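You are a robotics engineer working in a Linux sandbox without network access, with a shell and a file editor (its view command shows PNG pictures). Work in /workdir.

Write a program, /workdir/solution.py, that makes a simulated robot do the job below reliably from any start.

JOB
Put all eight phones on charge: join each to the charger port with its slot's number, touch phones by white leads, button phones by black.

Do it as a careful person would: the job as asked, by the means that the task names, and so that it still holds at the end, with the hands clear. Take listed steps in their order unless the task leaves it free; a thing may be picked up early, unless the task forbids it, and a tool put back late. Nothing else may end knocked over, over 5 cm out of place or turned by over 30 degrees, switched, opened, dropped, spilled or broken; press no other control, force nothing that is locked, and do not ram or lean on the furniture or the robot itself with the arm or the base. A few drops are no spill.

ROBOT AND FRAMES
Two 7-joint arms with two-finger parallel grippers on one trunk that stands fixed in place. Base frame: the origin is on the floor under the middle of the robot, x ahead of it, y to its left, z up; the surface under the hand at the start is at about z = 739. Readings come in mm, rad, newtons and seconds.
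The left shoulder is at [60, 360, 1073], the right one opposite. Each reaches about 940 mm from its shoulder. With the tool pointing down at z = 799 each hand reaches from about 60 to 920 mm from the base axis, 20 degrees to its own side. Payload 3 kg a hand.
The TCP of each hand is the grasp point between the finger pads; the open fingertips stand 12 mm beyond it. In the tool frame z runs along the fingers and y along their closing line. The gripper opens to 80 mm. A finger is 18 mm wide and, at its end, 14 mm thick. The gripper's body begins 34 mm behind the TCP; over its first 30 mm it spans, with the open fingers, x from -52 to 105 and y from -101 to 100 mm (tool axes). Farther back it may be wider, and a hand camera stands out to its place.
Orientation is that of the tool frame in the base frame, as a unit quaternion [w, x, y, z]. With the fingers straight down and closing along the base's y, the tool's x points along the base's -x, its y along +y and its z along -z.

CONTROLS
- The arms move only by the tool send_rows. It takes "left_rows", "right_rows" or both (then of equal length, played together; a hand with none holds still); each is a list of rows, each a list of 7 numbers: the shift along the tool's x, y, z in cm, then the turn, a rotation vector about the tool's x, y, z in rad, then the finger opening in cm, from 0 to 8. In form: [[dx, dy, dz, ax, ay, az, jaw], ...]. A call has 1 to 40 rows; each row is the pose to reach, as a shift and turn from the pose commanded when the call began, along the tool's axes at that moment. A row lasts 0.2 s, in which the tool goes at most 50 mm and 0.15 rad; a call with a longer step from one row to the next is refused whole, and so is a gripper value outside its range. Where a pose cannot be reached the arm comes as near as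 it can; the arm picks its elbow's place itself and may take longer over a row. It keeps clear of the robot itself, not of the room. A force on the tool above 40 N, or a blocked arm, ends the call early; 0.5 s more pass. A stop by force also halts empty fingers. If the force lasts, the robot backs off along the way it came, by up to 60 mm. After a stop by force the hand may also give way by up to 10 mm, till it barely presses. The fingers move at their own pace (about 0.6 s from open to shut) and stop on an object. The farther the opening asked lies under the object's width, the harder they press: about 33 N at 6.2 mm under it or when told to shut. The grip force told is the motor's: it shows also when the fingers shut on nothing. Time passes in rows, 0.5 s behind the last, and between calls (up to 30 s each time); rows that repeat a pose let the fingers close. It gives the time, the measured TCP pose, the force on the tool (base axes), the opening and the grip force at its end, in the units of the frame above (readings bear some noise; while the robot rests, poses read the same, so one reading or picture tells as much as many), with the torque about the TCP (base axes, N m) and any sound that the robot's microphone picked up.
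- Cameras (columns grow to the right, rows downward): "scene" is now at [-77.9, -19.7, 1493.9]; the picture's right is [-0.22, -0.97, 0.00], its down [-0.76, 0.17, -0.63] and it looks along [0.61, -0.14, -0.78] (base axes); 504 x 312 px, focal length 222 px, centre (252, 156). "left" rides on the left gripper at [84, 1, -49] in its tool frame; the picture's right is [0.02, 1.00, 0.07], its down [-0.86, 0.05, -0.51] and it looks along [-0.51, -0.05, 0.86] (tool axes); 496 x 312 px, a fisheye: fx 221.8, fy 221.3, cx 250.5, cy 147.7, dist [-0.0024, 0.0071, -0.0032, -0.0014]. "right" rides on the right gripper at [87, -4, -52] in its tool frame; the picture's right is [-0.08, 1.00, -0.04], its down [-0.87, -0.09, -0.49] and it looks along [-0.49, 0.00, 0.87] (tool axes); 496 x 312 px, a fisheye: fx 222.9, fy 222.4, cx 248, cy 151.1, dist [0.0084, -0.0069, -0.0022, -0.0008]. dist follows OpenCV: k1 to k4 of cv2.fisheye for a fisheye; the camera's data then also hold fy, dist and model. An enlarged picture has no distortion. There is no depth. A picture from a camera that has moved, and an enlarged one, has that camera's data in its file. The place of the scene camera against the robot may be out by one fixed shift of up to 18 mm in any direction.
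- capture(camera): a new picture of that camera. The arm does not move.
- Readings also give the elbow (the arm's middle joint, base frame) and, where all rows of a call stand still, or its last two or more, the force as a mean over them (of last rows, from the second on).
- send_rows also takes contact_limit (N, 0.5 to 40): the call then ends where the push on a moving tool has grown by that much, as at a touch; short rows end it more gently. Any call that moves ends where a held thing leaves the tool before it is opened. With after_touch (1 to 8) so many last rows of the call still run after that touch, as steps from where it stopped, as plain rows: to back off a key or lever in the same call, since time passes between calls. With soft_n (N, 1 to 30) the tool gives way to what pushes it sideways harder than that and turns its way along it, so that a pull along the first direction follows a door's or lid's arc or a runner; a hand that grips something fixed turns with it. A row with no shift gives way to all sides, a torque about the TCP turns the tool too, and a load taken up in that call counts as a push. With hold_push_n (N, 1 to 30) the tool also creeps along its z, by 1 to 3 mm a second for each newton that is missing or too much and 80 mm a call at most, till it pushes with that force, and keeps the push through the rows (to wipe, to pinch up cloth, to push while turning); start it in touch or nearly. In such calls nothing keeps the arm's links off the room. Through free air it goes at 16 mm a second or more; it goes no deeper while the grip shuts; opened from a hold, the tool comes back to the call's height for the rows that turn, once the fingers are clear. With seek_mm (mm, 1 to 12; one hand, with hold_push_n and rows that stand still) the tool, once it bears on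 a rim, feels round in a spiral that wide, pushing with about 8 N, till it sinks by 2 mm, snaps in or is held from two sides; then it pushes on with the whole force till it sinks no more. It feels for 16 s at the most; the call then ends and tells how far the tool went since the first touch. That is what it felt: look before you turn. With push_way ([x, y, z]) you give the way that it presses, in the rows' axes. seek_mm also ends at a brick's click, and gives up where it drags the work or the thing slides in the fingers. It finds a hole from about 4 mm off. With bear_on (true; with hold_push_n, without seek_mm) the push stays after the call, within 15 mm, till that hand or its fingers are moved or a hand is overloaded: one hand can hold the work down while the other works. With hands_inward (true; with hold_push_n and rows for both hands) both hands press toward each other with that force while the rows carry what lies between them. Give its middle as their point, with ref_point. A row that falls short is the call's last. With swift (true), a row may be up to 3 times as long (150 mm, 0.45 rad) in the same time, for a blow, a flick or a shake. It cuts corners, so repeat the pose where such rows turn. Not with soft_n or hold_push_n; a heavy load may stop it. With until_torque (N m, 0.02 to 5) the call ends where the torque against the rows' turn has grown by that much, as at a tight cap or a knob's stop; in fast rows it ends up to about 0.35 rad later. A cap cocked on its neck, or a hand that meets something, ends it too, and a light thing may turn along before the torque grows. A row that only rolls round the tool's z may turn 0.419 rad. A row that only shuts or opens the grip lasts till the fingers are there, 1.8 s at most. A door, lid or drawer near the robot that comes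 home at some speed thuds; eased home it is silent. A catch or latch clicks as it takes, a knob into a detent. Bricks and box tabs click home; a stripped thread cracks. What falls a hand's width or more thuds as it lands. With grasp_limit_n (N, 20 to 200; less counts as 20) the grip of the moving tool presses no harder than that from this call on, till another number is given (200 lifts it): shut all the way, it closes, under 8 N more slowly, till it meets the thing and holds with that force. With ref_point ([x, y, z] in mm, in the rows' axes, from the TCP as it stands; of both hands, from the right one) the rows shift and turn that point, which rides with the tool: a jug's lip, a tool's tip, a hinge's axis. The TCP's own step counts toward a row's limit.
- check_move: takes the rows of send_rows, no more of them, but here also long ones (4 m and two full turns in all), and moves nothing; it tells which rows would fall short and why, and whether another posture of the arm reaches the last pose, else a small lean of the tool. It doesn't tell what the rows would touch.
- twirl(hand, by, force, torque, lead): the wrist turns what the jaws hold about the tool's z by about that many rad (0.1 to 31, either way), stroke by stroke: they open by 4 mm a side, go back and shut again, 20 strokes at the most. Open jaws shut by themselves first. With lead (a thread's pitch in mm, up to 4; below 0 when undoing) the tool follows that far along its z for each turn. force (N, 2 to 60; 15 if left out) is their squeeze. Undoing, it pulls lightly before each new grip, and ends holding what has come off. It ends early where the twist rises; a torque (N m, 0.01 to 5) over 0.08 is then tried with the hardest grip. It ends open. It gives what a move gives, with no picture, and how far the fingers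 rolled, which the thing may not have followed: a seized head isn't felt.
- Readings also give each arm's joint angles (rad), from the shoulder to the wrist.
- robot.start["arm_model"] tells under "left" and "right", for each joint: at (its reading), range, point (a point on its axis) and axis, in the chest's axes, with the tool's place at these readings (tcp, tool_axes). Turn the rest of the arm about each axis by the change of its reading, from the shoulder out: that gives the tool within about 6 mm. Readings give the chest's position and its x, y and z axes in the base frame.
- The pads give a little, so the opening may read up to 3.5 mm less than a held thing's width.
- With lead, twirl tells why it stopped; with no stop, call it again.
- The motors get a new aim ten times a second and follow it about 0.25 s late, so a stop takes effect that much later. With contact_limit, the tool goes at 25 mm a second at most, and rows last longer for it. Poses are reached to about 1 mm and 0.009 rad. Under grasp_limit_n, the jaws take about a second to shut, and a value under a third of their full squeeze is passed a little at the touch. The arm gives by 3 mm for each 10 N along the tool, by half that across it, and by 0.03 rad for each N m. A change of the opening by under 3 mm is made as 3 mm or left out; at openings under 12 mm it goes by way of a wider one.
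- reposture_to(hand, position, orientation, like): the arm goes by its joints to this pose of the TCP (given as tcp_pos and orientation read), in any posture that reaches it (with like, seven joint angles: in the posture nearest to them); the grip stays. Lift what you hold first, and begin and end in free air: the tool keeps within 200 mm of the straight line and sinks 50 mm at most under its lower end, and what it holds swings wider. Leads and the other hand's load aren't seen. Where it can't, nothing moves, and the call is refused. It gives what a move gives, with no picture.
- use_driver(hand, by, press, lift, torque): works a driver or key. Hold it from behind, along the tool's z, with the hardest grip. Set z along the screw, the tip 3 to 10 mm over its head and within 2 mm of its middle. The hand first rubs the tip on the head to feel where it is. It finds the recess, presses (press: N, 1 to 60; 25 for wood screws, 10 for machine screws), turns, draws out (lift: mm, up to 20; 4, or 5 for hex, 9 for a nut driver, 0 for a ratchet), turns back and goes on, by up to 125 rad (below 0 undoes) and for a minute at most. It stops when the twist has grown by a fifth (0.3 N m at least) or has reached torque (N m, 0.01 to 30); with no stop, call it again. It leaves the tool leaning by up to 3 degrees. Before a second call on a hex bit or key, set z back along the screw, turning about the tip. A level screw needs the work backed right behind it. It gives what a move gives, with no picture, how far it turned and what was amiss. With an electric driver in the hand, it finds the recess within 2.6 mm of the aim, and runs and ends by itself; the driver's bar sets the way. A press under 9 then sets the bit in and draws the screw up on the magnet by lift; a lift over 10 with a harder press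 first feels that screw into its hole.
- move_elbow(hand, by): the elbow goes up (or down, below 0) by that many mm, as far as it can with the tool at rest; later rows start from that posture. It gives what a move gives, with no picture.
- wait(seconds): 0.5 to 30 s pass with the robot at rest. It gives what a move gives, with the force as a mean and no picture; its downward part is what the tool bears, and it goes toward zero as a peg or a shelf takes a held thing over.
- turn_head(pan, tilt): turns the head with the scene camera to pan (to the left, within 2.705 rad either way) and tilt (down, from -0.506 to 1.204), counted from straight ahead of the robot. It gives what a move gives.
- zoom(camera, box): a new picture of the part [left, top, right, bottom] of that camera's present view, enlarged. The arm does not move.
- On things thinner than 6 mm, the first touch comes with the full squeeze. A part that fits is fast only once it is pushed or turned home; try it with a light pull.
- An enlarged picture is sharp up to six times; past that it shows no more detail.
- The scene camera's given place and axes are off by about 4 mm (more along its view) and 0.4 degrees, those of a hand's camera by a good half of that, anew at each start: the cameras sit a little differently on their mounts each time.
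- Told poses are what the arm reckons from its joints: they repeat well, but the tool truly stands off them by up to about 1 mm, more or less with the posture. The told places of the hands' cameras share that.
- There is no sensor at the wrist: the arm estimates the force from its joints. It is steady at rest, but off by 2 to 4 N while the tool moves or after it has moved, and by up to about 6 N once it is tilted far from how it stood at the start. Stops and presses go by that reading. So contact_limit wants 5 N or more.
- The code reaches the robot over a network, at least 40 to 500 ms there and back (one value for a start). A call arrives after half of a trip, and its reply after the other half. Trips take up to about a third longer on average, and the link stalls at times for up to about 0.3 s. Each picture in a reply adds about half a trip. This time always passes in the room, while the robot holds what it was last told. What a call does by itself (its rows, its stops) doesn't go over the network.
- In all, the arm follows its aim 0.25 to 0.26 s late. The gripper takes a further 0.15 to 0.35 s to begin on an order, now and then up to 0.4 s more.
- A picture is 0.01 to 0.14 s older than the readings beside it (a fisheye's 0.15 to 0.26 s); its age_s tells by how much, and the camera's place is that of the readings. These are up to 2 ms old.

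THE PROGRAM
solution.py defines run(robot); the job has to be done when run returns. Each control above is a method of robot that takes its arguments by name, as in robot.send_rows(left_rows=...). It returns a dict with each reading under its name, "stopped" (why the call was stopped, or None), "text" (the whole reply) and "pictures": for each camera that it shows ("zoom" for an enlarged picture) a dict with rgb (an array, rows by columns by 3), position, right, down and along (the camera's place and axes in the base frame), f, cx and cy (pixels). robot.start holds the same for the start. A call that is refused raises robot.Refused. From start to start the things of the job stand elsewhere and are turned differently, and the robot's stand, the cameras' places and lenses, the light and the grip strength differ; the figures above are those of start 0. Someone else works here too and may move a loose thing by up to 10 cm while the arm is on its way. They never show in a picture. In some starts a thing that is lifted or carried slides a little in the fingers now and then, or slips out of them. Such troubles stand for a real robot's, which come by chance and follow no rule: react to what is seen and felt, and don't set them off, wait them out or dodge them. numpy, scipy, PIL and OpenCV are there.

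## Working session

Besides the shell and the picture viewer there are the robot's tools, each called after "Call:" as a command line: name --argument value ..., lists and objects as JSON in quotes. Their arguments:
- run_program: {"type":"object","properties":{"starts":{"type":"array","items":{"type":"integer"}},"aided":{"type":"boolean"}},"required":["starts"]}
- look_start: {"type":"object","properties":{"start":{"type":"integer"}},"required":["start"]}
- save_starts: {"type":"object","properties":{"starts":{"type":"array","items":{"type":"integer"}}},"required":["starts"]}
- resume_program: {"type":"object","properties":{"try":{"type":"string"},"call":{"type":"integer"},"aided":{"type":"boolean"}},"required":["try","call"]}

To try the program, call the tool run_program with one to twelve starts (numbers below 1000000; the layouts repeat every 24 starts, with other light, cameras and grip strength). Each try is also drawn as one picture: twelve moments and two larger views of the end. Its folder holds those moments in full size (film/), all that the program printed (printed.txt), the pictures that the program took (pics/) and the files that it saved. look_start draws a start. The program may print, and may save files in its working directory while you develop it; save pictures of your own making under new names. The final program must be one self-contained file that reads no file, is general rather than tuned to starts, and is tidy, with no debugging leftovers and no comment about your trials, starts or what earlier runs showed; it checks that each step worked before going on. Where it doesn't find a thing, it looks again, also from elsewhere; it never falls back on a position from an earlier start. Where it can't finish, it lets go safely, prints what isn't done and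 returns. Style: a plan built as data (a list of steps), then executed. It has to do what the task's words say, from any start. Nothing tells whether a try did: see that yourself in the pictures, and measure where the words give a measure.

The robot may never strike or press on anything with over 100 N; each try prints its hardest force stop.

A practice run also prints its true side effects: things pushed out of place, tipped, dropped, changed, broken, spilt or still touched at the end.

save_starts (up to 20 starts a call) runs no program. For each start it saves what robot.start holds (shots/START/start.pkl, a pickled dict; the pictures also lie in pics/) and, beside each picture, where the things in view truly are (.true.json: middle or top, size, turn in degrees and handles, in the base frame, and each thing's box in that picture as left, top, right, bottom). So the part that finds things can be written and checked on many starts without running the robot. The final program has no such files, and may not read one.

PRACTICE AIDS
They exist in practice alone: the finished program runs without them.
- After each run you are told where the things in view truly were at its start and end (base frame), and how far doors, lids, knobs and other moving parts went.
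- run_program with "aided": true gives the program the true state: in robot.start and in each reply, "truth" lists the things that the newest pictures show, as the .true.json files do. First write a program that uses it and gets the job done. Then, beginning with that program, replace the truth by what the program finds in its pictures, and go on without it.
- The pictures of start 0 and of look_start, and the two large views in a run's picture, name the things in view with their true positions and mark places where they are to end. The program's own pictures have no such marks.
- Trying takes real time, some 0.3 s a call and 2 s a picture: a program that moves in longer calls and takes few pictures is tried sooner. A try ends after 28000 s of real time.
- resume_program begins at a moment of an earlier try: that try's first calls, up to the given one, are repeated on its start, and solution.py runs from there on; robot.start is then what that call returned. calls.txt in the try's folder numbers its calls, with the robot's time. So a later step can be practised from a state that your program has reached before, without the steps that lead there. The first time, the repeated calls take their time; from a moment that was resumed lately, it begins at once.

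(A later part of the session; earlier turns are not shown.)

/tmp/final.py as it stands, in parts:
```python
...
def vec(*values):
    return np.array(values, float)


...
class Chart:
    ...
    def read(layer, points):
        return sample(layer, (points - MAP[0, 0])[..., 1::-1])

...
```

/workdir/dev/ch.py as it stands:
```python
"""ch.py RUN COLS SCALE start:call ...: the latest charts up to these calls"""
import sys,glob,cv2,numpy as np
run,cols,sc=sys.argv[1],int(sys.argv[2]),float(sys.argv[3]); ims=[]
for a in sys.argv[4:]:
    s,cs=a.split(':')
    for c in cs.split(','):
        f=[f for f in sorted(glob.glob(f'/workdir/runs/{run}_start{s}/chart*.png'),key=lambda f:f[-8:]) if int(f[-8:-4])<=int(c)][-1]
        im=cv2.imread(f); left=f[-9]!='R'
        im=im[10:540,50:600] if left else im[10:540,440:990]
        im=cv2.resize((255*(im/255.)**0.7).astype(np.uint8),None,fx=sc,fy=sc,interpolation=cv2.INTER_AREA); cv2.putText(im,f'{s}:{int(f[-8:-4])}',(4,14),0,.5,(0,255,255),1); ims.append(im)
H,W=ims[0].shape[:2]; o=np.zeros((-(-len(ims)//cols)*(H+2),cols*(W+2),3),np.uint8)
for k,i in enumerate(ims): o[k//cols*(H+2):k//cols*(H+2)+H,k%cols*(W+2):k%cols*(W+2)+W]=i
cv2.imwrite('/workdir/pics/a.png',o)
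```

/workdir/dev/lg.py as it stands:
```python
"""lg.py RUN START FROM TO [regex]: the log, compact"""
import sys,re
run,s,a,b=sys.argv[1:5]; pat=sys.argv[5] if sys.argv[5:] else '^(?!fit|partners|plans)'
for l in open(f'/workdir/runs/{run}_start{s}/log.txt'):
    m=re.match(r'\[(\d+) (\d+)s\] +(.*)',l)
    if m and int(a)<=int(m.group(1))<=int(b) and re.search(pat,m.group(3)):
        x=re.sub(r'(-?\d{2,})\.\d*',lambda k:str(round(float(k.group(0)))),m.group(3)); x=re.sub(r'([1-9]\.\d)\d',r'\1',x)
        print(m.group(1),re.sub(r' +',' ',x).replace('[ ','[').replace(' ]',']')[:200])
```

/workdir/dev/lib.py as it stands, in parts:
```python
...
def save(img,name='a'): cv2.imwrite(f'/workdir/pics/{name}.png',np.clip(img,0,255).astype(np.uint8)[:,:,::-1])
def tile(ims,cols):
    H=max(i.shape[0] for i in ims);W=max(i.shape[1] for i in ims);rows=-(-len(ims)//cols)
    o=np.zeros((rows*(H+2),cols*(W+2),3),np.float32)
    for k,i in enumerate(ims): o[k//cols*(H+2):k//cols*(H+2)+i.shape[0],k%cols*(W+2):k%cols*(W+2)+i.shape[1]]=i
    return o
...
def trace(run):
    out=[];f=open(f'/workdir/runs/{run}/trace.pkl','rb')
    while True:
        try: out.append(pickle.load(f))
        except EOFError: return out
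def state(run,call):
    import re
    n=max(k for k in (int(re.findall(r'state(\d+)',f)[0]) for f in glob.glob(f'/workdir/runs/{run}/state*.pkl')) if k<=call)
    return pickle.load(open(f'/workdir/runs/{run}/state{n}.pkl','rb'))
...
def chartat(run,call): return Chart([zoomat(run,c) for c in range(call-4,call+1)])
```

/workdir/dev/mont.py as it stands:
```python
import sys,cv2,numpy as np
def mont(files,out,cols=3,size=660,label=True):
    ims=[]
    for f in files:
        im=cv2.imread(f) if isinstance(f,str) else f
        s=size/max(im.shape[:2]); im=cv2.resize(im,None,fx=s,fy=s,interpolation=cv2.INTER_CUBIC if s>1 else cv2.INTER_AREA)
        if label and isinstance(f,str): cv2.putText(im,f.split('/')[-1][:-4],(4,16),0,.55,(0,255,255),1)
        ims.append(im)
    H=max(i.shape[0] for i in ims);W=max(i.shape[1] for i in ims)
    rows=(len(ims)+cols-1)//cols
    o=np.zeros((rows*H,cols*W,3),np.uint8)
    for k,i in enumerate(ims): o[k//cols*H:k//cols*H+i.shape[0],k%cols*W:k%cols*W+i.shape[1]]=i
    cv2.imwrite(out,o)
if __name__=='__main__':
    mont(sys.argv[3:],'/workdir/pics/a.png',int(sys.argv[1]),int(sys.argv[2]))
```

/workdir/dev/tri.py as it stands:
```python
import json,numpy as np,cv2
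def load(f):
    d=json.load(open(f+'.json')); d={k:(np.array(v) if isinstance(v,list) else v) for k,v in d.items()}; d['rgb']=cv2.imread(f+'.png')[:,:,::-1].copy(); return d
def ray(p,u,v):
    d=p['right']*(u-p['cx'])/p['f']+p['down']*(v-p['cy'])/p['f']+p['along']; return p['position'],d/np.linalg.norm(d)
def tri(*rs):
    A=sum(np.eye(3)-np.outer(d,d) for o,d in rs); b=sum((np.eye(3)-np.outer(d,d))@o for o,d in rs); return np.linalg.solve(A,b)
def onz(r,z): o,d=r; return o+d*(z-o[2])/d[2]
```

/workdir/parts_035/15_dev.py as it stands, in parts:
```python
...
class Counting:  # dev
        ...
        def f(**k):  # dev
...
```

Call:
run_program --starts '[50,56,62,63,64,65,66,67,68,69,70,71]'

```text
start 50: the program ran to its end; ended at 2796 s after 1616 calls; force stops 2, the hardest at 40 N; side effects: none; picture: runs/035_start50/film.png
truly, at the start (base frame, mm): charging lead middle [497.0, 367.0, 734.0]; charger plug middle [460.0, 262.0, 736.0], turned 171.0 degrees; phone plug middle [501.0, 257.0, 736.0], turned 171.0 degrees; charging lead middle [619.0, 374.0, 734.0]; charger plug middle [572.0, 274.0, 736.0], turned 166.0 degrees; phone plug middle [613.0, 265.0, 736.0], turned 166.0 degrees; charging lead middle [530.0, -320.0, 734.0]; charger plug middle [520.0, -210.0, 736.0], turned -6.0 degrees; phone plug middle [562.0, -215.0, 736.0], turned -6.0 degrees; charging lead middle [765.0, -154.0, 734.0]; charger plug middle [707.0, -66.0, 736.0], turned 33.0 degrees; phone plug middle [743.0, -44.0, 736.0], turned 33.0 degrees; charging lead middle [311.0, 308.0, 734.0]; charger plug middle [299.0, 198.0, 736.0], turned -175.0 degrees; phone plug middle [341.0, 199.0, 737.0], turned -175.0 degrees; charging lead middle [375.0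, 310.0, 734.0]
truly, at the end (base frame, mm): charging lead middle [562.0, -55.0, 873.0]; charger plug middle [460.0, 19.0, 774.0], turned -81.0 degrees; phone plug middle [640.0, -108.0, 906.0], turned 98.0 degrees; charging lead middle [541.0, 0.0, 863.0]; charger plug middle [457.0, 48.0, 774.0], turned -82.0 degrees; phone plug middle [630.0, -21.0, 906.0], turned 97.0 degrees; charging lead middle [537.0, 28.0, 877.0]; charger plug middle [453.0, 78.0, 774.0], turned -82.0 degrees; phone plug middle [619.0, 67.0, 906.0], turned -83.0 degrees; charging lead middle [539.0, 88.0, 869.0]; charger plug middle [450.0, 109.0, 773.0], turned -83.0 degrees; phone plug middle [610.0, 155.0, 906.0], turned -83.0 degrees; charging lead middle [521.0, -130.0, 826.0]; charger plug middle [474.0, -101.0, 774.0], turned -82.0 degrees; phone plug middle [568.0, -116.0, 868.0], turned 97.0 degrees; charging lead middle [502.0, -77.0, 816.0]

start 56: the program ran to its end; ended at 4611 s after 2613 calls; force stops 0; side effects: none; picture: runs/035_start56/film.png
truly, at the start (base frame, mm): charging lead middle [523.0, 267.0, 738.0]; charger plug middle [487.0, 162.0, 740.0], turned 172.0 degrees; phone plug middle [529.0, 158.0, 740.0], turned 172.0 degrees; charging lead middle [704.0, 299.0, 738.0]; charger plug middle [642.0, 212.0, 740.0], turned 147.0 degrees; phone plug middle [678.0, 190.0, 740.0], turned 147.0 degrees; charging lead middle [546.0, -364.0, 738.0]; charger plug middle [498.0, -265.0, 740.0], turned 15.0 degrees; phone plug middle [539.0, -255.0, 740.0], turned 15.0 degrees; charging lead middle [747.0, -250.0, 741.0]; phone plug middle [727.0, -140.0, 740.0], turned 39.0 degrees; charging lead middle [284.0, 187.0, 737.0]; charger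 plug middle [320.0, 82.0, 740.0], turned -150.0 degrees; phone plug middle [357.0, 101.0, 741.0], turned -150.0 degrees; charging lead middle [358.0, 274.0, 738.0]; charger plug middle [372.0, 164.0, 740.0], turned -162.0 degrees
truly, at the end (base frame, mm): charging lead middle [546.0, -124.0, 870.0]; charger plug middle [463.0, -25.0, 778.0], turned -88.0 degrees; phone plug middle [628.0, -171.0, 910.0], turned 90.0 degrees; charging lead middle [542.0, -63.0, 869.0]; charger plug middle [463.0, 3.0, 778.0], turned 92.0 degrees; phone plug middle [628.0, -85.0, 910.0], turned 91.0 degrees; charging lead middle [534.0, 1.0, 865.0]; charger plug middle [463.0, 34.0, 779.0], turned -88.0 degrees; phone plug middle [627.0, 4.0, 910.0], turned -90.0 degrees; charging lead middle [525.0, 42.0, 847.0]; charger plug middle [463.0, 63.0, 781.0], turned -90.0 degrees; phone plug middle [624.0, 84.0, 913.0], turned -88.0 degrees; charging lead middle [511.0, -166.0, 827.0]; charger plug middle [464.0, -147.0, 778.0], turned -88.0 degrees; phone plug middle [556.0, -172.0, 872.0], turned 91.0 degrees; charging lead middle [497.0, -132.0, 825.0]
Not done: connect 1 (the fingers met something on their way to the plug)

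start 62: the program ran to its end; ended at 2357 s after 1715 calls; force stops 0; side effects: none; picture: runs/035_start62/film.png
truly, at the start (base frame, mm): charging lead middle [638.0, 168.0, 742.0]; charger plug middle [602.0, 65.0, 740.0], turned 174.0 degrees; phone plug middle [644.0, 62.0, 740.0], turned 174.0 degrees; charging lead middle [642.0, 233.0, 738.0]; charger plug middle [657.0, 124.0, 740.0], turned -161.0 degrees; phone plug middle [697.0, 138.0, 740.0], turned -161.0 degrees; charging lead middle [607.0, -500.0, 738.0]; charger plug middle [599.0, -389.0, 740.0], turned -6.0 degrees; phone plug middle [640.0, -395.0, 740.0], turned -6.0 degrees; charging lead middle [760.0, -415.0, 738.0]; charging lead middle [410.0, 144.0, 738.0]; charger plug middle [418.0, 33.0, 740.0], turned -165.0 degrees; phone plug middle [459.0, 42.0, 741.0], turned -165.0 degrees; charging lead middle [546.0, 242.0, 738.0]; charger plug middle [537.0, 132.0, 740.0], turned -174.0 degrees; phone plug middle [579.0, 134.0, 741.0], turned -174.0 degrees
truly, at the end (base frame, mm): charging lead middle [640.0, -150.0, 858.0]; charger plug middle [561.0, -89.0, 778.0], turned -88.0 degrees; phone plug middle [725.0, -176.0, 910.0], turned 91.0 degrees; charging lead middle [636.0, -223.0, 862.0]; charger plug middle [561.0, -119.0, 778.0], turned -88.0 degrees; phone plug middle [725.0, -265.0, 910.0], turned 90.0 degrees; charging lead middle [623.0, -87.0, 860.0]; charger plug middle [561.0, -59.0, 778.0], turned -88.0 degrees; phone plug middle [725.0, -89.0, 910.0], turned -91.0 degrees; charging lead middle [642.0, -47.0, 849.0]; charger plug middle [561.0, -28.0, 778.0], turned -89.0 degrees; phone plug middle [724.0, 0.0, 910.0], turned -90.0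 degrees; charging lead middle [610.0, -260.0, 830.0]; charger plug middle [561.0, -239.0, 778.0], turned -89.0 degrees; phone plug middle [653.0, -265.0, 872.0], turned 90.0 degrees; charging lead middle [612.0, -233.0, 836.0]

start 63: the program ran to its end; ended at 2582 s after 1664 calls; force stops 2, the hardest at 49 N; side effects: none; picture: runs/035_start63/film.png
truly, at the start (base frame, mm): charging lead middle [504.0, 279.0, 745.0]; charger plug middle [439.0, 189.0, 748.0], turned 155.0 degrees; phone plug middle [477.0, 173.0, 747.0], turned 155.0 degrees; charging lead middle [607.0, 270.0, 745.0]; charger plug middle [561.0, 169.0, 748.0], turned 166.0 degrees; phone plug middle [602.0, 160.0, 747.0], turned 166.0 degrees; charging lead middle [463.0, -377.0, 745.0]; charger plug middle [442.0, -267.0, 748.0], turned 0.0 degrees; phone plug middle [484.0, -270.0, 747.0], turned 0.0 degrees; charging lead middle [535.0, -423.0, 745.0]; charger plug middle [536.0, -312.0, 748.0], turned -11.0 degrees; phone plug middle [577.0, -321.0, 747.0], turned -11.0 degrees; charging lead middle [309.0, 309.0, 748.0]; charger plug middle [274.0, 206.0, 748.0], turned 167.0 degrees; phone plug middle [314.0, 194.0, 748.0], turned 167.0 degrees; charging lead middle [313.0, 211.0, 745.0]
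truly, at the end (base frame, mm): charging lead middle [476.0, -157.0, 863.0]; charger plug middle [403.0, -63.0, 787.0], turned -88.0 degrees; phone plug middle [571.0, -205.0, 917.0], turned 91.0 degrees; charging lead middle [491.0, -91.0, 858.0]; charger plug middle [403.0, -33.0, 785.0], turned -87.0 degrees; phone plug middle [569.0, -117.0, 917.0], turned 91.0 degrees; charging lead middle [482.0, 10.0, 860.0]; charger plug middle [402.0, 28.0, 785.0], turned 93.0 degrees; phone plug middle [564.0, 58.0, 917.0], turned -89.0 degrees; charging lead middle [488.0, -53.0, 881.0]; charger plug middle [402.0, -3.0, 785.0], turned -87.0 degrees; phone plug middle [567.0, -29.0, 917.0], turned -89.0 degrees; charging lead middle [456.0, -195.0, 835.0]; charger plug middle [407.0, -183.0, 785.0], turned -88.0 degrees; phone plug middle [499.0, -206.0, 879.0], turned 92.0 degrees; charging lead middle [447.0, -173.0, 833.0]

start 64: the program ran to its end; ended at 2805 s after 2010 calls; force stops 0; side effects: none; picture: runs/035_start64/film.png
truly, at the start (base frame, mm): charging lead middle [653.0, 168.0, 739.0]; charger plug middle [584.0, 81.0, 741.0], turned 161.0 degrees; phone plug middle [646.0, 54.0, 740.0], turned 163.0 degrees; charging lead middle [752.0, 61.0, 738.0]; phone plug middle [807.0, -33.0, 740.0], turned -161.0 degrees; charging lead middle [579.0, -504.0, 739.0]; charger plug middle [567.0, -395.0, 741.0], turned -4.0 degrees; phone plug middle [608.0, -400.0, 740.0], turned -4.0 degrees; charging lead middle [721.0, -585.0, 738.0]; charger plug middle [692.0, -478.0, 741.0], turned 4.0 degrees; phone plug middle [734.0, -476.0, 740.0], turned 4.0 degrees; charging lead middle [477.0, 74.0, 738.0]; charger plug middle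 [453.0, -35.0, 741.0], turned 178.0 degrees; phone plug middle [495.0, -38.0, 741.0], turned 178.0 degrees; charging lead middle [595.0, 107.0, 738.0]; charger plug middle [569.0, -5.0, 741.0], turned 177.0 degrees
truly, at the end (base frame, mm): charging lead middle [613.0, -278.0, 857.0]; charger plug middle [543.0, -181.0, 778.0], turned -94.0 degrees; phone plug middle [691.0, -344.0, 910.0], turned 83.0 degrees; charging lead middle [619.0, -218.0, 858.0]; charger plug middle [546.0, -151.0, 778.0], turned 85.0 degrees; phone plug middle [700.0, -256.0, 910.0], turned 84.0 degrees; charging lead middle [634.0, -76.0, 852.0]; charger plug middle [553.0, -92.0, 778.0], turned -96.0 degrees; phone plug middle [717.0, -81.0, 910.0], turned -96.0 degrees; charging lead middle [630.0, -143.0, 851.0]; charger plug middle [549.0, -122.0, 778.0], turned -95.0 degrees; phone plug middle [709.0, -169.0, 910.0], turned -97.0 degrees; charging lead middle [574.0, -320.0, 829.0]; charger plug middle [531.0, -301.0, 778.0], turned -95.0 degrees; phone plug middle [619.0, -337.0, 872.0], turned 84.0 degrees; charging lead middle [592.0, -283.0, 833.0]

start 65: the program ran to its end; ended at 2727 s after 1759 calls; force stops 0; side effects: none; picture: runs/035_start65/film.png
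truly, at the start (base frame, mm): charging lead middle [495.0, 235.0, 735.0]; charger plug middle [473.0, 131.0, 738.0], turned 176.0 degrees; phone plug middle [488.0, 125.0, 737.0], turned 173.0 degrees; charging lead middle [662.0, 115.0, 735.0]; phone plug middle [683.0, 7.0, 737.0], turned -180.0 degrees; charging lead middle [486.0, -421.0, 735.0]; charger plug middle [476.0, -311.0, 738.0], turned -5.0 degrees; phone plug middle [517.0, -316.0, 737.0], turned -5.0 degrees; charging lead middle [681.0, -289.0, 735.0]; phone plug middle [690.0, -180.0, 737.0], turned 6.0 degrees; charging lead middle [252.0, 152.0, 736.0]; charger plug middle [260.0, 41.0, 738.0], turned -165.0 degrees; phone plug middle [301.0, 49.0, 738.0], turned -165.0 degrees; charging lead middle [413.0, 176.0, 736.0]; charger plug middle [350.0, 83.0, 738.0], turned 156.0 degrees; phone plug middle [388.0, 68.0, 738.0], turned 159.0 degrees
truly, at the end (base frame, mm): charging lead middle [501.0, -194.0, 864.0]; charger plug middle [423.0, -91.0, 775.0], turned -84.0 degrees; phone plug middle [598.0, -225.0, 907.0], turned 94.0 degrees; charging lead middle [500.0, -111.0, 866.0]; charger plug middle [421.0, -61.0, 775.0], turned -84.0 degrees; phone plug middle [592.0, -138.0, 908.0], turned 94.0 degrees; charging lead middle [488.0, -76.0, 882.0]; charger plug middle [419.0, -31.0, 775.0], turned -84.0 degrees; phone plug middle [585.0, -49.0, 907.0], turned -86.0 degrees; charging lead middle [495.0, -19.0, 888.0]; charger plug middle [417.0, 0.0, 775.0], turned -86.0 degrees; phone plug middle [577.0, 39.0, 907.0], turned -86.0 degrees; charging lead middle [484.0, -226.0, 825.0]; charger plug middle [433.0, -211.0, 775.0], turned -84.0 degrees; phone plug middle [526.0, -230.0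, 869.0], turned 94.0 degrees; charging lead middle [480.0, -200.0, 838.0]

start 66: the program ran to its end; ended at 2520 s after 1761 calls; force stops 0; side effects: ch lead2 a on the floor; ch lead2 b on the floor; picture: runs/035_start66/film.png
truly, at the start (base frame, mm): charging lead middle [626.0, 145.0, 742.0]; charger plug middle [586.0, 41.0, 745.0], turned 170.0 degrees; phone plug middle [628.0, 35.0, 744.0], turned 170.0 degrees; charging lead middle [780.0, 42.0, 742.0]; charging lead middle [551.0, -495.0, 743.0]; charger plug middle [559.0, -379.0, 745.0], turned -13.0 degrees; phone plug middle [600.0, -403.0, 744.0], turned -8.0 degrees; charging lead middle [716.0, -438.0, 742.0]; charging lead middle [462.0, 158.0, 743.0]; charger plug middle [412.0, 59.0, 745.0], turned 164.0 degrees; phone plug middle [451.0, 45.0, 745.0], turned 164.0 degrees; charging lead middle [470.0, 60.0, 743.0]; charger plug middle [425.0, -42.0, 745.0], turned -164.0 degrees; phone plug middle [466.0, -33.0, 745.0], turned -164.0 degrees; charging lead middle [343.0, -453.0, 742.0]; charger plug middle [372.0, -346.0, 745.0], turned -26.0 degrees
truly, at the end (base frame, mm): charging lead middle [609.0, -271.0, 856.0]; charger plug middle [533.0, -164.0, 782.0], turned -95.0 degrees; phone plug middle [684.0, -322.0, 914.0], turned 84.0 degrees; charging lead middle [610.0, -203.0, 857.0]; charger plug middle [535.0, -133.0, 782.0], turned -93.0 degrees; phone plug middle [691.0, -235.0, 914.0], turned 85.0 degrees; charging lead middle [140.0, -517.0, 3.0]; charger plug middle [233.0, -575.0, 5.0], turned 72.0 degrees; charging lead middle [621.0, -130.0, 863.0]; charger plug middle [538.0, -103.0, 782.0], turned -94.0 degrees; phone plug middle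 [698.0, -147.0, 914.0], turned -94.0 degrees; charging lead middle [523.0, -307.0, 851.0]; charger plug middle [524.0, -283.0, 782.0], turned -94.0 degrees; phone plug middle [611.0, -316.0, 876.0], turned 83.0 degrees; charging lead middle [581.0, -231.0, 839.0]; charger plug middle [526.0, -253.0, 782.0], turned -94.0 degrees
Not done: connect 1 (no white lead could be laid ready)

start 67: the program ran to its end; ended at 2638 s after 1653 calls; force stops 0; side effects: none; picture: runs/035_start67/film.png
truly, at the start (base frame, mm): charging lead middle [565.0, 191.0, 752.0]; charger plug middle [534.0, 92.0, 754.0], turned -180.0 degrees; phone plug middle [572.0, 77.0, 753.0], turned -179.0 degrees; charging lead middle [733.0, 202.0, 752.0]; charger plug middle [696.0, 98.0, 754.0], turned 171.0 degrees; phone plug middle [737.0, 92.0, 753.0], turned 171.0 degrees; charging lead middle [483.0, -440.0, 752.0]; charger plug middle [482.0, -329.0, 754.0], turned -10.0 degrees; phone plug middle [523.0, -337.0, 753.0], turned -10.0 degrees; charging lead middle [656.0, -488.0, 752.0]; charger plug middle [658.0, -377.0, 754.0], turned -12.0 degrees; phone plug middle [699.0, -387.0, 753.0], turned -12.0 degrees; charging lead middle [333.0, 99.0, 752.0]; charger plug middle [355.0, -9.0, 754.0], turned -158.0 degrees; phone plug middle [395.0, 4.0, 754.0], turned -158.0 degrees; charging lead middle [475.0, 175.0, 752.0]
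truly, at the end (base frame, mm): charging lead middle [528.0, -217.0, 880.0]; charger plug middle [470.0, -108.0, 791.0], turned -95.0 degrees; phone plug middle [616.0, -272.0, 924.0], turned 83.0 degrees; charging lead middle [546.0, -151.0, 875.0]; charger plug middle [473.0, -78.0, 791.0], turned -96.0 degrees; phone plug middle [626.0, -185.0, 924.0], turned 83.0 degrees; charging lead middle [551.0, -111.0, 889.0]; charger plug middle [476.0, -49.0, 791.0], turned -95.0 degrees; phone plug middle [636.0, -97.0, 924.0], turned -97.0 degrees; charging lead middle [561.0, -54.0, 894.0]; charger plug middle [480.0, -18.0, 791.0], turned -96.0 degrees; phone plug middle [645.0, -10.0, 924.0], turned -96.0 degrees; charging lead middle [468.0, -263.0, 857.0]; charger plug middle [456.0, -227.0, 791.0], turned -95.0 degrees; phone plug middle [544.0, -264.0, 886.0], turned 82.0 degrees; charging lead middle [505.0, -229.0, 848.0]

start 68: the program ran to its end; ended at 2947 s after 1936 calls; force stops 1, the hardest at 40 N; side effects: none; picture: runs/035_start68/film.png
truly, at the start (base frame, mm): charging lead middle [427.0, 264.0, 739.0]; charger plug middle [441.0, 156.0, 741.0], turned -161.0 degrees; phone plug middle [481.0, 166.0, 740.0], turned -160.0 degrees; charging lead middle [544.0, 240.0, 738.0]; charger plug middle [548.0, 129.0, 741.0], turned -167.0 degrees; phone plug middle [589.0, 140.0, 740.0], turned -167.0 degrees; charging lead middle [509.0, -492.0, 738.0]; charger plug middle [460.0, -393.0, 741.0], turned 16.0 degrees; phone plug middle [500.0, -382.0, 740.0], turned 16.0 degrees; charging lead middle [572.0, -463.0, 738.0]; charger plug middle [546.0, -356.0, 741.0], turned 3.0 degrees; phone plug middle [588.0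, -355.0, 740.0], turned 3.0 degrees; charging lead middle [275.0, 90.0, 738.0]; charger plug middle [279.0, -21.0, 741.0], turned -167.0 degrees; phone plug middle [320.0, -14.0, 741.0], turned -167.0 degrees; charging lead middle [374.0, 211.0, 738.0]
truly, at the end (base frame, mm): charging lead middle [489.0, -192.0, 878.0]; charger plug middle [414.0, -94.0, 778.0], turned -87.0 degrees; phone plug middle [581.0, -238.0, 910.0], turned 91.0 degrees; charging lead middle [490.0, -124.0, 866.0]; charger plug middle [413.0, -65.0, 778.0], turned -88.0 degrees; phone plug middle [580.0, -150.0, 911.0], turned 90.0 degrees; charging lead middle [481.0, -59.0, 863.0]; charger plug middle [413.0, -35.0, 778.0], turned -87.0 degrees; phone plug middle [578.0, -63.0, 910.0], turned -90.0 degrees; charging lead middle [491.0, -29.0, 892.0]; charger plug middle [413.0, -5.0, 778.0], turned -88.0 degrees; phone plug middle [576.0, 26.0, 910.0], turned -89.0 degrees; charging lead middle [479.0, -251.0, 832.0]; charger plug middle [417.0, -216.0, 778.0], turned -89.0 degrees; phone plug middle [510.0, -240.0, 872.0], turned -178.0 degrees; charging lead middle [469.0, -209.0, 833.0]
Not done: connect 5 (no black lead could be laid ready)

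start 69: the program ran to its end; ended at 2615 s after 1686 calls; force stops 0; side effects: none; picture: runs/035_start69/film.png
truly, at the start (base frame, mm): charging lead middle [463.0, 297.0, 734.0]; charger plug middle [473.0, 187.0, 737.0], turned -164.0 degrees; phone plug middle [513.0, 200.0, 736.0], turned -164.0 degrees; charging lead middle [613.0, 208.0, 734.0]; charger plug middle [659.0, 105.0, 737.0], turned -135.0 degrees; phone plug middle [688.0, 135.0, 736.0], turned -135.0 degrees; charging lead middle [560.0, -388.0, 735.0]; charger plug middle [519.0, -287.0, 737.0], turned 9.0 degrees; phone plug middle [560.0, -276.0, 736.0], turned 10.0 degrees; charging lead middle [647.0, -395.0, 734.0]; charger plug middle [638.0, -284.0, 737.0], turned -6.0 degrees; phone plug middle [680.0, -290.0, 736.0], turned -6.0 degrees; charging lead middle [327.0, 161.0, 734.0]; charger plug middle [308.0, 52.0, 737.0], turned -179.0 degrees; phone plug middle [350.0, 50.0, 737.0], turned -179.0 degrees; charging lead middle [363.0, 300.0, 734.0]
truly, at the end (base frame, mm): charging lead middle [535.0, -45.0, 857.0]; charger plug middle [453.0, -1.0, 774.0], turned -83.0 degrees; phone plug middle [625.0, -71.0, 907.0], turned 96.0 degrees; charging lead middle [529.0, 11.0, 855.0]; charger plug middle [450.0, 29.0, 774.0], turned -83.0 degrees; phone plug middle [617.0, 17.0, 906.0], turned 96.0 degrees; charging lead middle [547.0, -122.0, 867.0]; charger plug middle [457.0, -30.0, 774.0], turned 96.0 degrees; phone plug middle [635.0, -158.0, 906.0], turned -83.0 degrees; charging lead middle [532.0, 43.0, 879.0]; charger plug middle [447.0, 60.0, 774.0], turned -84.0 degrees; phone plug middle [606.0, 104.0, 906.0], turned -84.0 degrees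; charging lead middle [511.0, -127.0, 827.0]; charger plug middle [466.0, -120.0, 774.0], turned 97.0 degrees; phone plug middle [554.0, -79.0, 868.0], turned -84.0 degrees; charging lead middle [516.0, -159.0, 822.0]

start 70: the program ran to its end; ended at 3467 s after 2369 calls; force stops 0; side effects: none; picture: runs/035_start70/film.png
truly, at the start (base frame, mm): charging lead middle [624.0, 56.0, 735.0]; charger plug middle [581.0, -46.0, 737.0], turned 168.0 degrees; phone plug middle [623.0, -53.0, 736.0], turned 168.0 degrees; charging lead middle [829.0, 39.0, 735.0]; charger plug middle [777.0, -47.0, 737.0], turned 142.0 degrees; phone plug middle [810.0, -72.0, 736.0], turned 142.0 degrees; charging lead middle [570.0, -586.0, 735.0]; charger plug middle [541.0, -479.0, 737.0], turned 4.0 degrees; phone plug middle [583.0, -478.0, 736.0], turned 4.0 degrees; charging lead middle [695.0, -629.0, 735.0]; charger plug middle [623.0, -545.0, 737.0], turned 30.0 degrees; phone plug middle [660.0, -525.0, 736.0], turned 30.0 degrees; charging lead middle [438.0, 148.0, 735.0]; charger plug middle [432.0, 57.0, 737.0], turned 169.0 degrees; phone plug middle [473.0, 47.0, 737.0], turned 169.0 degrees; charging lead middle [386.0, -27.0, 735.0]
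truly, at the end (base frame, mm): charging lead middle [590.0, -349.0, 870.0]; charger plug middle [524.0, -242.0, 774.0], turned -94.0 degrees; phone plug middle [677.0, -401.0, 906.0], turned 84.0 degrees; charging lead middle [598.0, -286.0, 872.0]; charger plug middle [527.0, -213.0, 774.0], turned -94.0 degrees; phone plug middle [684.0, -313.0, 907.0], turned 86.0 degrees; charging lead middle [601.0, -154.0, 857.0]; charger plug middle [532.0, -152.0, 774.0], turned -95.0 degrees; phone plug middle [697.0, -138.0, 906.0], turned -95.0 degrees; charging lead middle [609.0, -199.0, 852.0]; charger plug middle [529.0, -182.0, 774.0], turned -93.0 degrees; phone plug middle [690.0, -226.0, 907.0], turned -96.0 degrees; charging lead middle [539.0, -355.0, 847.0]; charger plug middle [517.0, -332.0, 774.0], turned -94.0 degrees; phone plug middle [611.0, -308.0, 868.0], turned -96.0 degrees; charging lead middle [562.0, -389.0, 827.0]

start 71: the program ran to its end; ended at 3071 s after 1786 calls; force stops 0; side effects: none; picture: runs/035_start71/film.png
truly, at the start (base frame, mm): charging lead middle [417.0, 117.0, 743.0]; charger plug middle [453.0, 16.0, 745.0], turned -145.0 degrees; phone plug middle [494.0, 34.0, 744.0], turned -149.0 degrees; charging lead middle [672.0, 110.0, 743.0]; charger plug middle [659.0, 0.0, 745.0], turned -176.0 degrees; phone plug middle [701.0, 4.0, 744.0], turned -176.0 degrees; charging lead middle [518.0, -499.0, 743.0]; charger plug middle [488.0, -393.0, 745.0], turned 5.0 degrees; phone plug middle [529.0, -390.0, 744.0], turned 5.0 degrees; charging lead middle [650.0, -501.0, 743.0]; charger plug middle [663.0, -391.0, 745.0], turned -18.0 degrees; phone plug middle [703.0, -405.0, 744.0], turned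 -18.0 degrees; charging lead middle [356.0, 92.0, 747.0]; charger plug middle [320.0, -10.0, 745.0], turned 170.0 degrees; phone plug middle [361.0, -20.0, 745.0], turned 170.0 degrees; charging lead middle [332.0, 174.0, 744.0]
truly, at the end (base frame, mm): charging lead middle [508.0, -254.0, 865.0]; charger plug middle [431.0, -156.0, 782.0], turned -86.0 degrees; phone plug middle [602.0, -293.0, 915.0], turned 93.0 degrees; charging lead middle [520.0, -175.0, 874.0]; charger plug middle [429.0, -127.0, 783.0], turned 93.0 degrees; phone plug middle [598.0, -205.0, 914.0], turned 92.0 degrees; charging lead middle [490.0, -129.0, 873.0]; charger plug middle [426.0, -96.0, 782.0], turned -86.0 degrees; phone plug middle [592.0, -117.0, 914.0], turned -87.0 degrees; charging lead middle [487.0, -49.0, 877.0]; charger plug middle [425.0, -66.0, 782.0], turned -87.0 degrees; phone plug middle [587.0, -29.0, 914.0], turned -86.0 degrees; charging lead middle [515.0, -289.0, 833.0]; charger plug middle [437.0, -276.0, 782.0], turned -85.0 degrees; phone plug middle [530.0, -297.0, 876.0], turned -176.0 degrees; charging lead middle [489.0, -264.0, 839.0]
```

```bash
cd /workdir && python dev/sum.py 035
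```

```text
50 (2788s): #8@42 C P #7@205 C P #6@371 m C REFUSED@550 P #5@588 m C P #4@807 C r P #3@979 C P #2@1145 m C ROLLED@1309 P #1@1361 sm C P
56 (4603s): #8@42 C r P #7@230 C P #6@399 m C P #5@619 m ROLLED@695 !696:hands can't meet m r C P #4@925 C UNPLUG@1047 HEARD@1053 !1054:END m C P #3@1285 mmmmm !1479:READY mmmmm !1679:READY ROLLED@1699 C P #2@1841 m C P #1@2054 mm C STOPPED@2252 HEARD@2252 !2252:STOP ROLLED@2292 r PRESS@2480 !2497:NOGO UNPLUG@2512+ !2520:fingers met somethin !2549:fingers met somethin !2578:fingers met somethin !2607:fingers met somethin
62 (2351s): #8@42 C P #7@212 C P #6@379 m C P #5@597 m STOPPED@668 HEARD@668 !668:STOP m C P #4@871 m C P #3@1076 m C P #2@1279 m C ROLLED@1441 P #1@1494 s C P
63 (2577s): #8@42 m C P #7@253 C P #6@421 m C P #5@641 m r C P #4@862 r C P #3@1037 C P #2@1202 m C ROLLED@1367 REFUSED@1376 P2 #1@1443 m REFUSED@1544 C P
64 (2799s): #8@41 C P #7@209 m C P #6@393 m C r !819:NOGO HEARD@836 s !870:HOLD s P #5@995 m C P #4@1203 C P #3@1370 m ROLLED@1429 C P #2@1569 m C ROLLED@1734 P #1@1787 m C ROLLED@1950 REFUSED@1959 P
65 (2721s): #8@42 C P #7@222 C P #6@387 m C P #5@605 m C P #4@830 m !848:HOLD m C ROLLED@1000 REFUSED@1009 P #3@1054 mm C P #2@1279 m C ROLLED@1441 P #1@1497 mm C ROLLED@1694 REFUSED@1703 P
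66 (2514s): #8@41 C P #7@212 C P #6@381 m C P #5@597 mmm HEARD@697 ROLLED@732 REFUSED@743 r PRESS@793 P2 #4@888 C P #3@1056 mm C P #2@1280 m C ROLLED@1433 P #1@1486 !1532:READY !1576:READY !1621:READY !1666:READY !1711:READY !1756:READY
67 (2632s): #8@42 REFUSED@106 C SHORT@140 r P #7@220 C P #6@385 m C P #5@597 m C P #4@809 r C P #3@981 m C P2 #2@1183 m C ROLLED@1344 P #1@1397 mm C ROLLED@1589 REFUSED@1598+ P
68 (2942s): #8@42 C STOPPED@175 HEARD@175 !175:right arm met someth s ROLLED@267 P #7@320 m C SHORT@442 P #6@519 m REFUSED@629 C P #5@739 m C !886:a cord holds hand ba HEARD@887+ s FORCE@923+ STOPPED@925 !925:STOP !989:READY !1048:READY !1106:READY !1164:READY #4@1164 C P #3@1330 r C P #2@1496 m C ROLLED@1658 P #1@1712 m C ROLLED@1873 P
69 (2608s): #8@42 ROLLED@66 REFUSED@80 !91:HOLD C P #7@272 m !293:MET ROLLED@316 C P #6@459 m C P #5@678 m C P #4@890 r C ROLLED@1010 REFUSED@1018 P #3@1067 C r P2 #2@1254 m r C P #1@1464 m C ROLLED@1626 P
70 (3462s): #8@37 C P #7@211 C P #6@378 m C P #5@602 m C ROLLED@765 !778:fingers met somethin r PRESS@974 !994:NOGO UNPLUG@1019+ HEARD@1025+ !1026:END ms C !1238:END mm REFUSED@1361+ C P #4@1499 C P #3@1671 m C ROLLED@1805+ REFUSED@1814+ !1827:HOLD P #2@1918 m C ROLLED@2080 REFUSED@2089 r P2 #1@2149 m r C ROLLED@2311 P
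71 (3065s): #8@42 C ROLLED@158 P #7@210 m C P #6@413 m C P #5@631 m C ROLLED@791 r P3 #4@879 m r C P #3@1089 mm C ROLLED@1265 P #2@1318 m r C P #1@1533 mm C ROLLED@1725 P
```

```bash
cd /workdir && cat > dev/calls.py <<'EOF'
"""calls.py RUN START FROM TO: the moves, in the bench frame"""
exec(open('/workdir/dev/lib.py').read())
run=f'{sys.argv[1]}_start{sys.argv[2]}'; a,b=int(sys.argv[3]),int(sys.argv[4])
fr=state(run,max(a,45))['arms']['left']['frame']
for n,name,k,r in trace(run):
    if a<=n<=b and name not in('check_move',):
        if name=='zoom': print(n,'zoom',k['camera'][0],end='; '); continue
        h=k.get('hand') or ('left' if 'left_rows' in k else 'right')
        p=(vec(*r[h+'_tcp_pos'])-fr[0])@fr[1]; f=vec(*r[h+'_contact_force'])@fr[1]
        print(n,name[:3],h[0].upper(),p.round().astype(int).tolist(),'F',f.round().astype(int).tolist(),'w',r[h+'_grip_width'],(r.get('stopped') or '')[:25],r.get('heard',''))
EOF
python dev/lg.py 035 66 597 740; python dev/ch.py 035 4 0.7 66:605,620,645,660,680,700,715,730
```

```text
597 STEP connect 5
605 identify black 16 0.74 is 9.5 0.27 0.27 [-165 -91 7.4] [180 -4.5 -30]
606 identify black 16 0.72 is 16 0.20 0.19 [-80 -97 3.0] [-16 17 -43]
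606 plugs []
614 identify black 16 0.97 is 16 0.60 0.32 [-50 -217 4.9] [110 7.2 3.5]
615 identify black 9.5 0.96 is 9.5 0.45 0.55 [-21 -208 6.2] [110 1.1 86]
616 identify black 9.5 0.77 is 16 0.37 0.36 [227 -152 7.3] [-116 -4.1 -72]
617 identify black 9.5 0.76 is 9.5 0.18 0.18 [-141 75 5.3] [-71 5.4 -2.3]
618 identify black 9.5 0.75 is 16 0.29 0.28 [-17 -297 6.7] [-70 -0.96 87]
618 plugs [(16, -50, -217, 110, 4, 0.97), (9.5, -21, -208, 110, 86, 0.96)]
618 CROSSED [-50 -217 4.9] 183 186
620 reach right black 16 [-9.7 -321 4.9] 112 hold 112 3.1 0 to [-80 -321 22]
620 move_lead right black 16 drag 
623 touch -0.12 [-2.6 0.2 0.1]
625 closed right None 1.6 37 [-2.1 0.24 0.5]
639 identify black 16 0.73 is 16 0.20 0.19 [-81 -95 5.2] [-6.1 5.8 -36]
639 plugs []
647 identify black 16 0.98 is 16 0.55 0.32 [-86 -209 5.8] [97 3.0 4.0]
648 identify black 9.5 0.97 is 9.5 0.44 0.53 [-28 -189 7.0] [99 -2.6 2.3]
649 identify black 9.5 0.77 is 16 0.35 0.35 [226 -152 7.6] [-117 -5.7 -82]
649 plugs [(16, -86, -209, 97, 4, 0.98), (9.5, -28, -189, 99, 2, 0.97)]
649 CROSSED [-86 -209 5.8] 187 189
652 reach right black 16 [-85 -220 5.8] 97 hold 11 3.1 0 to [-146 -185 22]
652 move_lead right black 16 drag 
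657 lies black 16 0.98 is 16 0.45 0.25 [-87 -208 3.3] [96 -1.9 3.4]
660 touch -0.02 [-3.1 0.16 0.9]
662 closed right None 15 37 [-2.7 -0.22 0.2]
674 plugs []
682 identify black 16 0.97 is 16 0.56 0.31 [-145 -177 7.3] [114 -3.8 -31]
683 identify black 9.5 0.97 is 9.5 0.43 0.53 [-28 -174 6.1] [94 1.5 3.3]
684 identify black 16 0.77 is 16 0.43 0.28 [234 -128 9.5] [70 -15 42]
684 plugs [(16, -145, -177, 114, -31, 0.97), (9.5, -28, -174, 94, 3, 0.97)]
684 CROSSED [-145 -177 7.3] 195 197
687 reach right black 16 [-103 -281 7.3] 110 hold 112 3.1 0 to [-85 150 12]
687 move_lead right black 16 
690 touch -0.32 [-1.1 0.61 1.2]
692 closed right None 1.8 37 [-1.0 0.72 0.9]
697 HEARD reposture_to thud
719 identify black 9.5 0.94 is 9.5 0.39 0.46 [-74 -41 4.9] [-54 7.2 11]
720 identify black 16 0.87 is 16 0.51 0.31 [-117 243 6.5] [104 -0.28 -47]
720 plugs [(16, -117, 243, 104, -47, 0.87), (9.5, -74, -41, -54, 11, 0.94)]
720 far end [-88 185 0.]
720 front 16 [-117 243 6.5] 104 [(0, 94), (0, 63), (0, 82), (0, 46), (0, 71)]
722 reach left black 16 [-118 245 6.5] 104 hold -2.0 0 -0.10 to [-99 209 452]
727 lies black 16 0.87 is 16 0.45 0.25 [-117 243 8.1] [104 0.68 -48]
730 touch 0.24 [-0.25 0.68 1.9]
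732 closed left 16 16 37 [-0.13 -0.91 1.7]
732 ROLLED -45
```

View /workdir/pics/a.png

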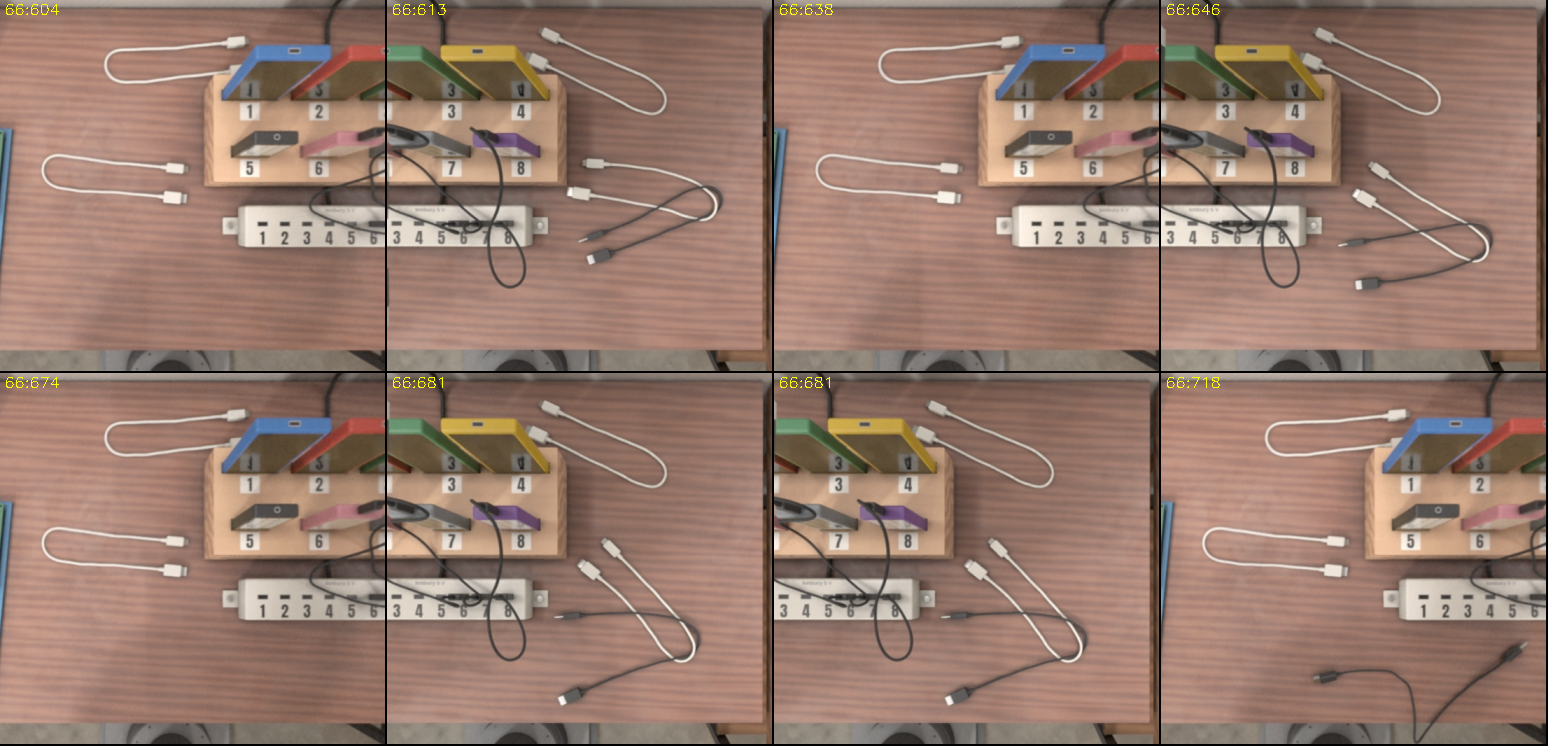

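```bash
cd /workdir && python dev/calls.py 035 66 686 712; cat > /tmp/a.py <<'EOF'
exec(open('/workdir/dev/lib.py').read())
run='035_start66'; ims=[]
for c,p in ((613,(20,-350)),(646,(-30,-340)),(681,(-50,-330))):
    ch=chartat(run,c); i,j=int(p[0]+230),int(p[1]+520)
    im=ch.image[i-70:i+70,j-80:j+80][::-1,::-1]; ims.append(cv2.resize(255*(im/255)**.7,None,fx=3,fy=3,interpolation=cv2.INTER_CUBIC))
save(tile(ims,3))
EOF
python /tmp/a.py
```

```text
686 rep R [-103, -281, 111] F [-1, 0, 2] w 80.1  
688 sen R [-103, -281, 112] F [-1, 0, 2] w 17.2  
689 sen R [-103, -280, 24] F [-1, 0, 1] w 17.2  
690 sen R [-103, -281, 11] F [-1, 1, 1] w 17.2 stopped in row 16 (right  
691 sen R [-103, -281, 11] F [-1, 1, 1] w 17.2  
692 sen R [-103, -281, 11] F [-1, 1, 1] w 1.8  
693 sen R [-104, -280, 112] F [-2, 0, -1] w 1.8  
694 rep R [-103, -280, 112] F [-2, 1, -1] w 1.8  
695 rep R [-87, -281, 218] F [-1, 0, 0] w 1.8  
696 rep R [-70, -280, 323] F [-2, 0, 0] w 1.8  
697 rep R [-69, -280, 323] F [-2, 1, 0] w 1.8  thud
698 rep R [-74, -187, 323] F [-1, 2, -1] w 1.8  
699 rep R [-80, -95, 323] F [-2, 0, -1] w 1.8  
700 rep R [-85, -1, 323] F [-1, 0, -1] w 1.8  
701 rep R [-85, 0, 323] F [-2, -1, 0] w 1.8  
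702 rep R [-85, 0, 248] F [-2, 1, 0] w 1.8  
703 rep R [-84, 76, 160] F [-3, 0, 2] w 1.8  
704 rep R [-85, 149, 72] F [-2, 0, 0] w 1.8  
705 sen R [-85, 150, 14] F [-2, -1, 0] w 1.8  
706 sen R [-85, 150, 52] F [-1, -1, 2] w 1.8  
707 sen R [-85, 150, 52] F [-1, -1, 2] w 19.8  
708 sen R [-85, 150, 67] F [-3, 1, 1] w 19.8  
709 sen R [-85, 150, 67] F [-3, 1, 1] w 80.1  
710 sen R [-86, 149, 111] F [-2, 0, 0] w 80.1  
711 rep R [-139, 135, 454] F [-2, 1, 0] w 80.1  
712 rep R [-130, -477, 437] F [-3, 2, 1] w 80.1  
```

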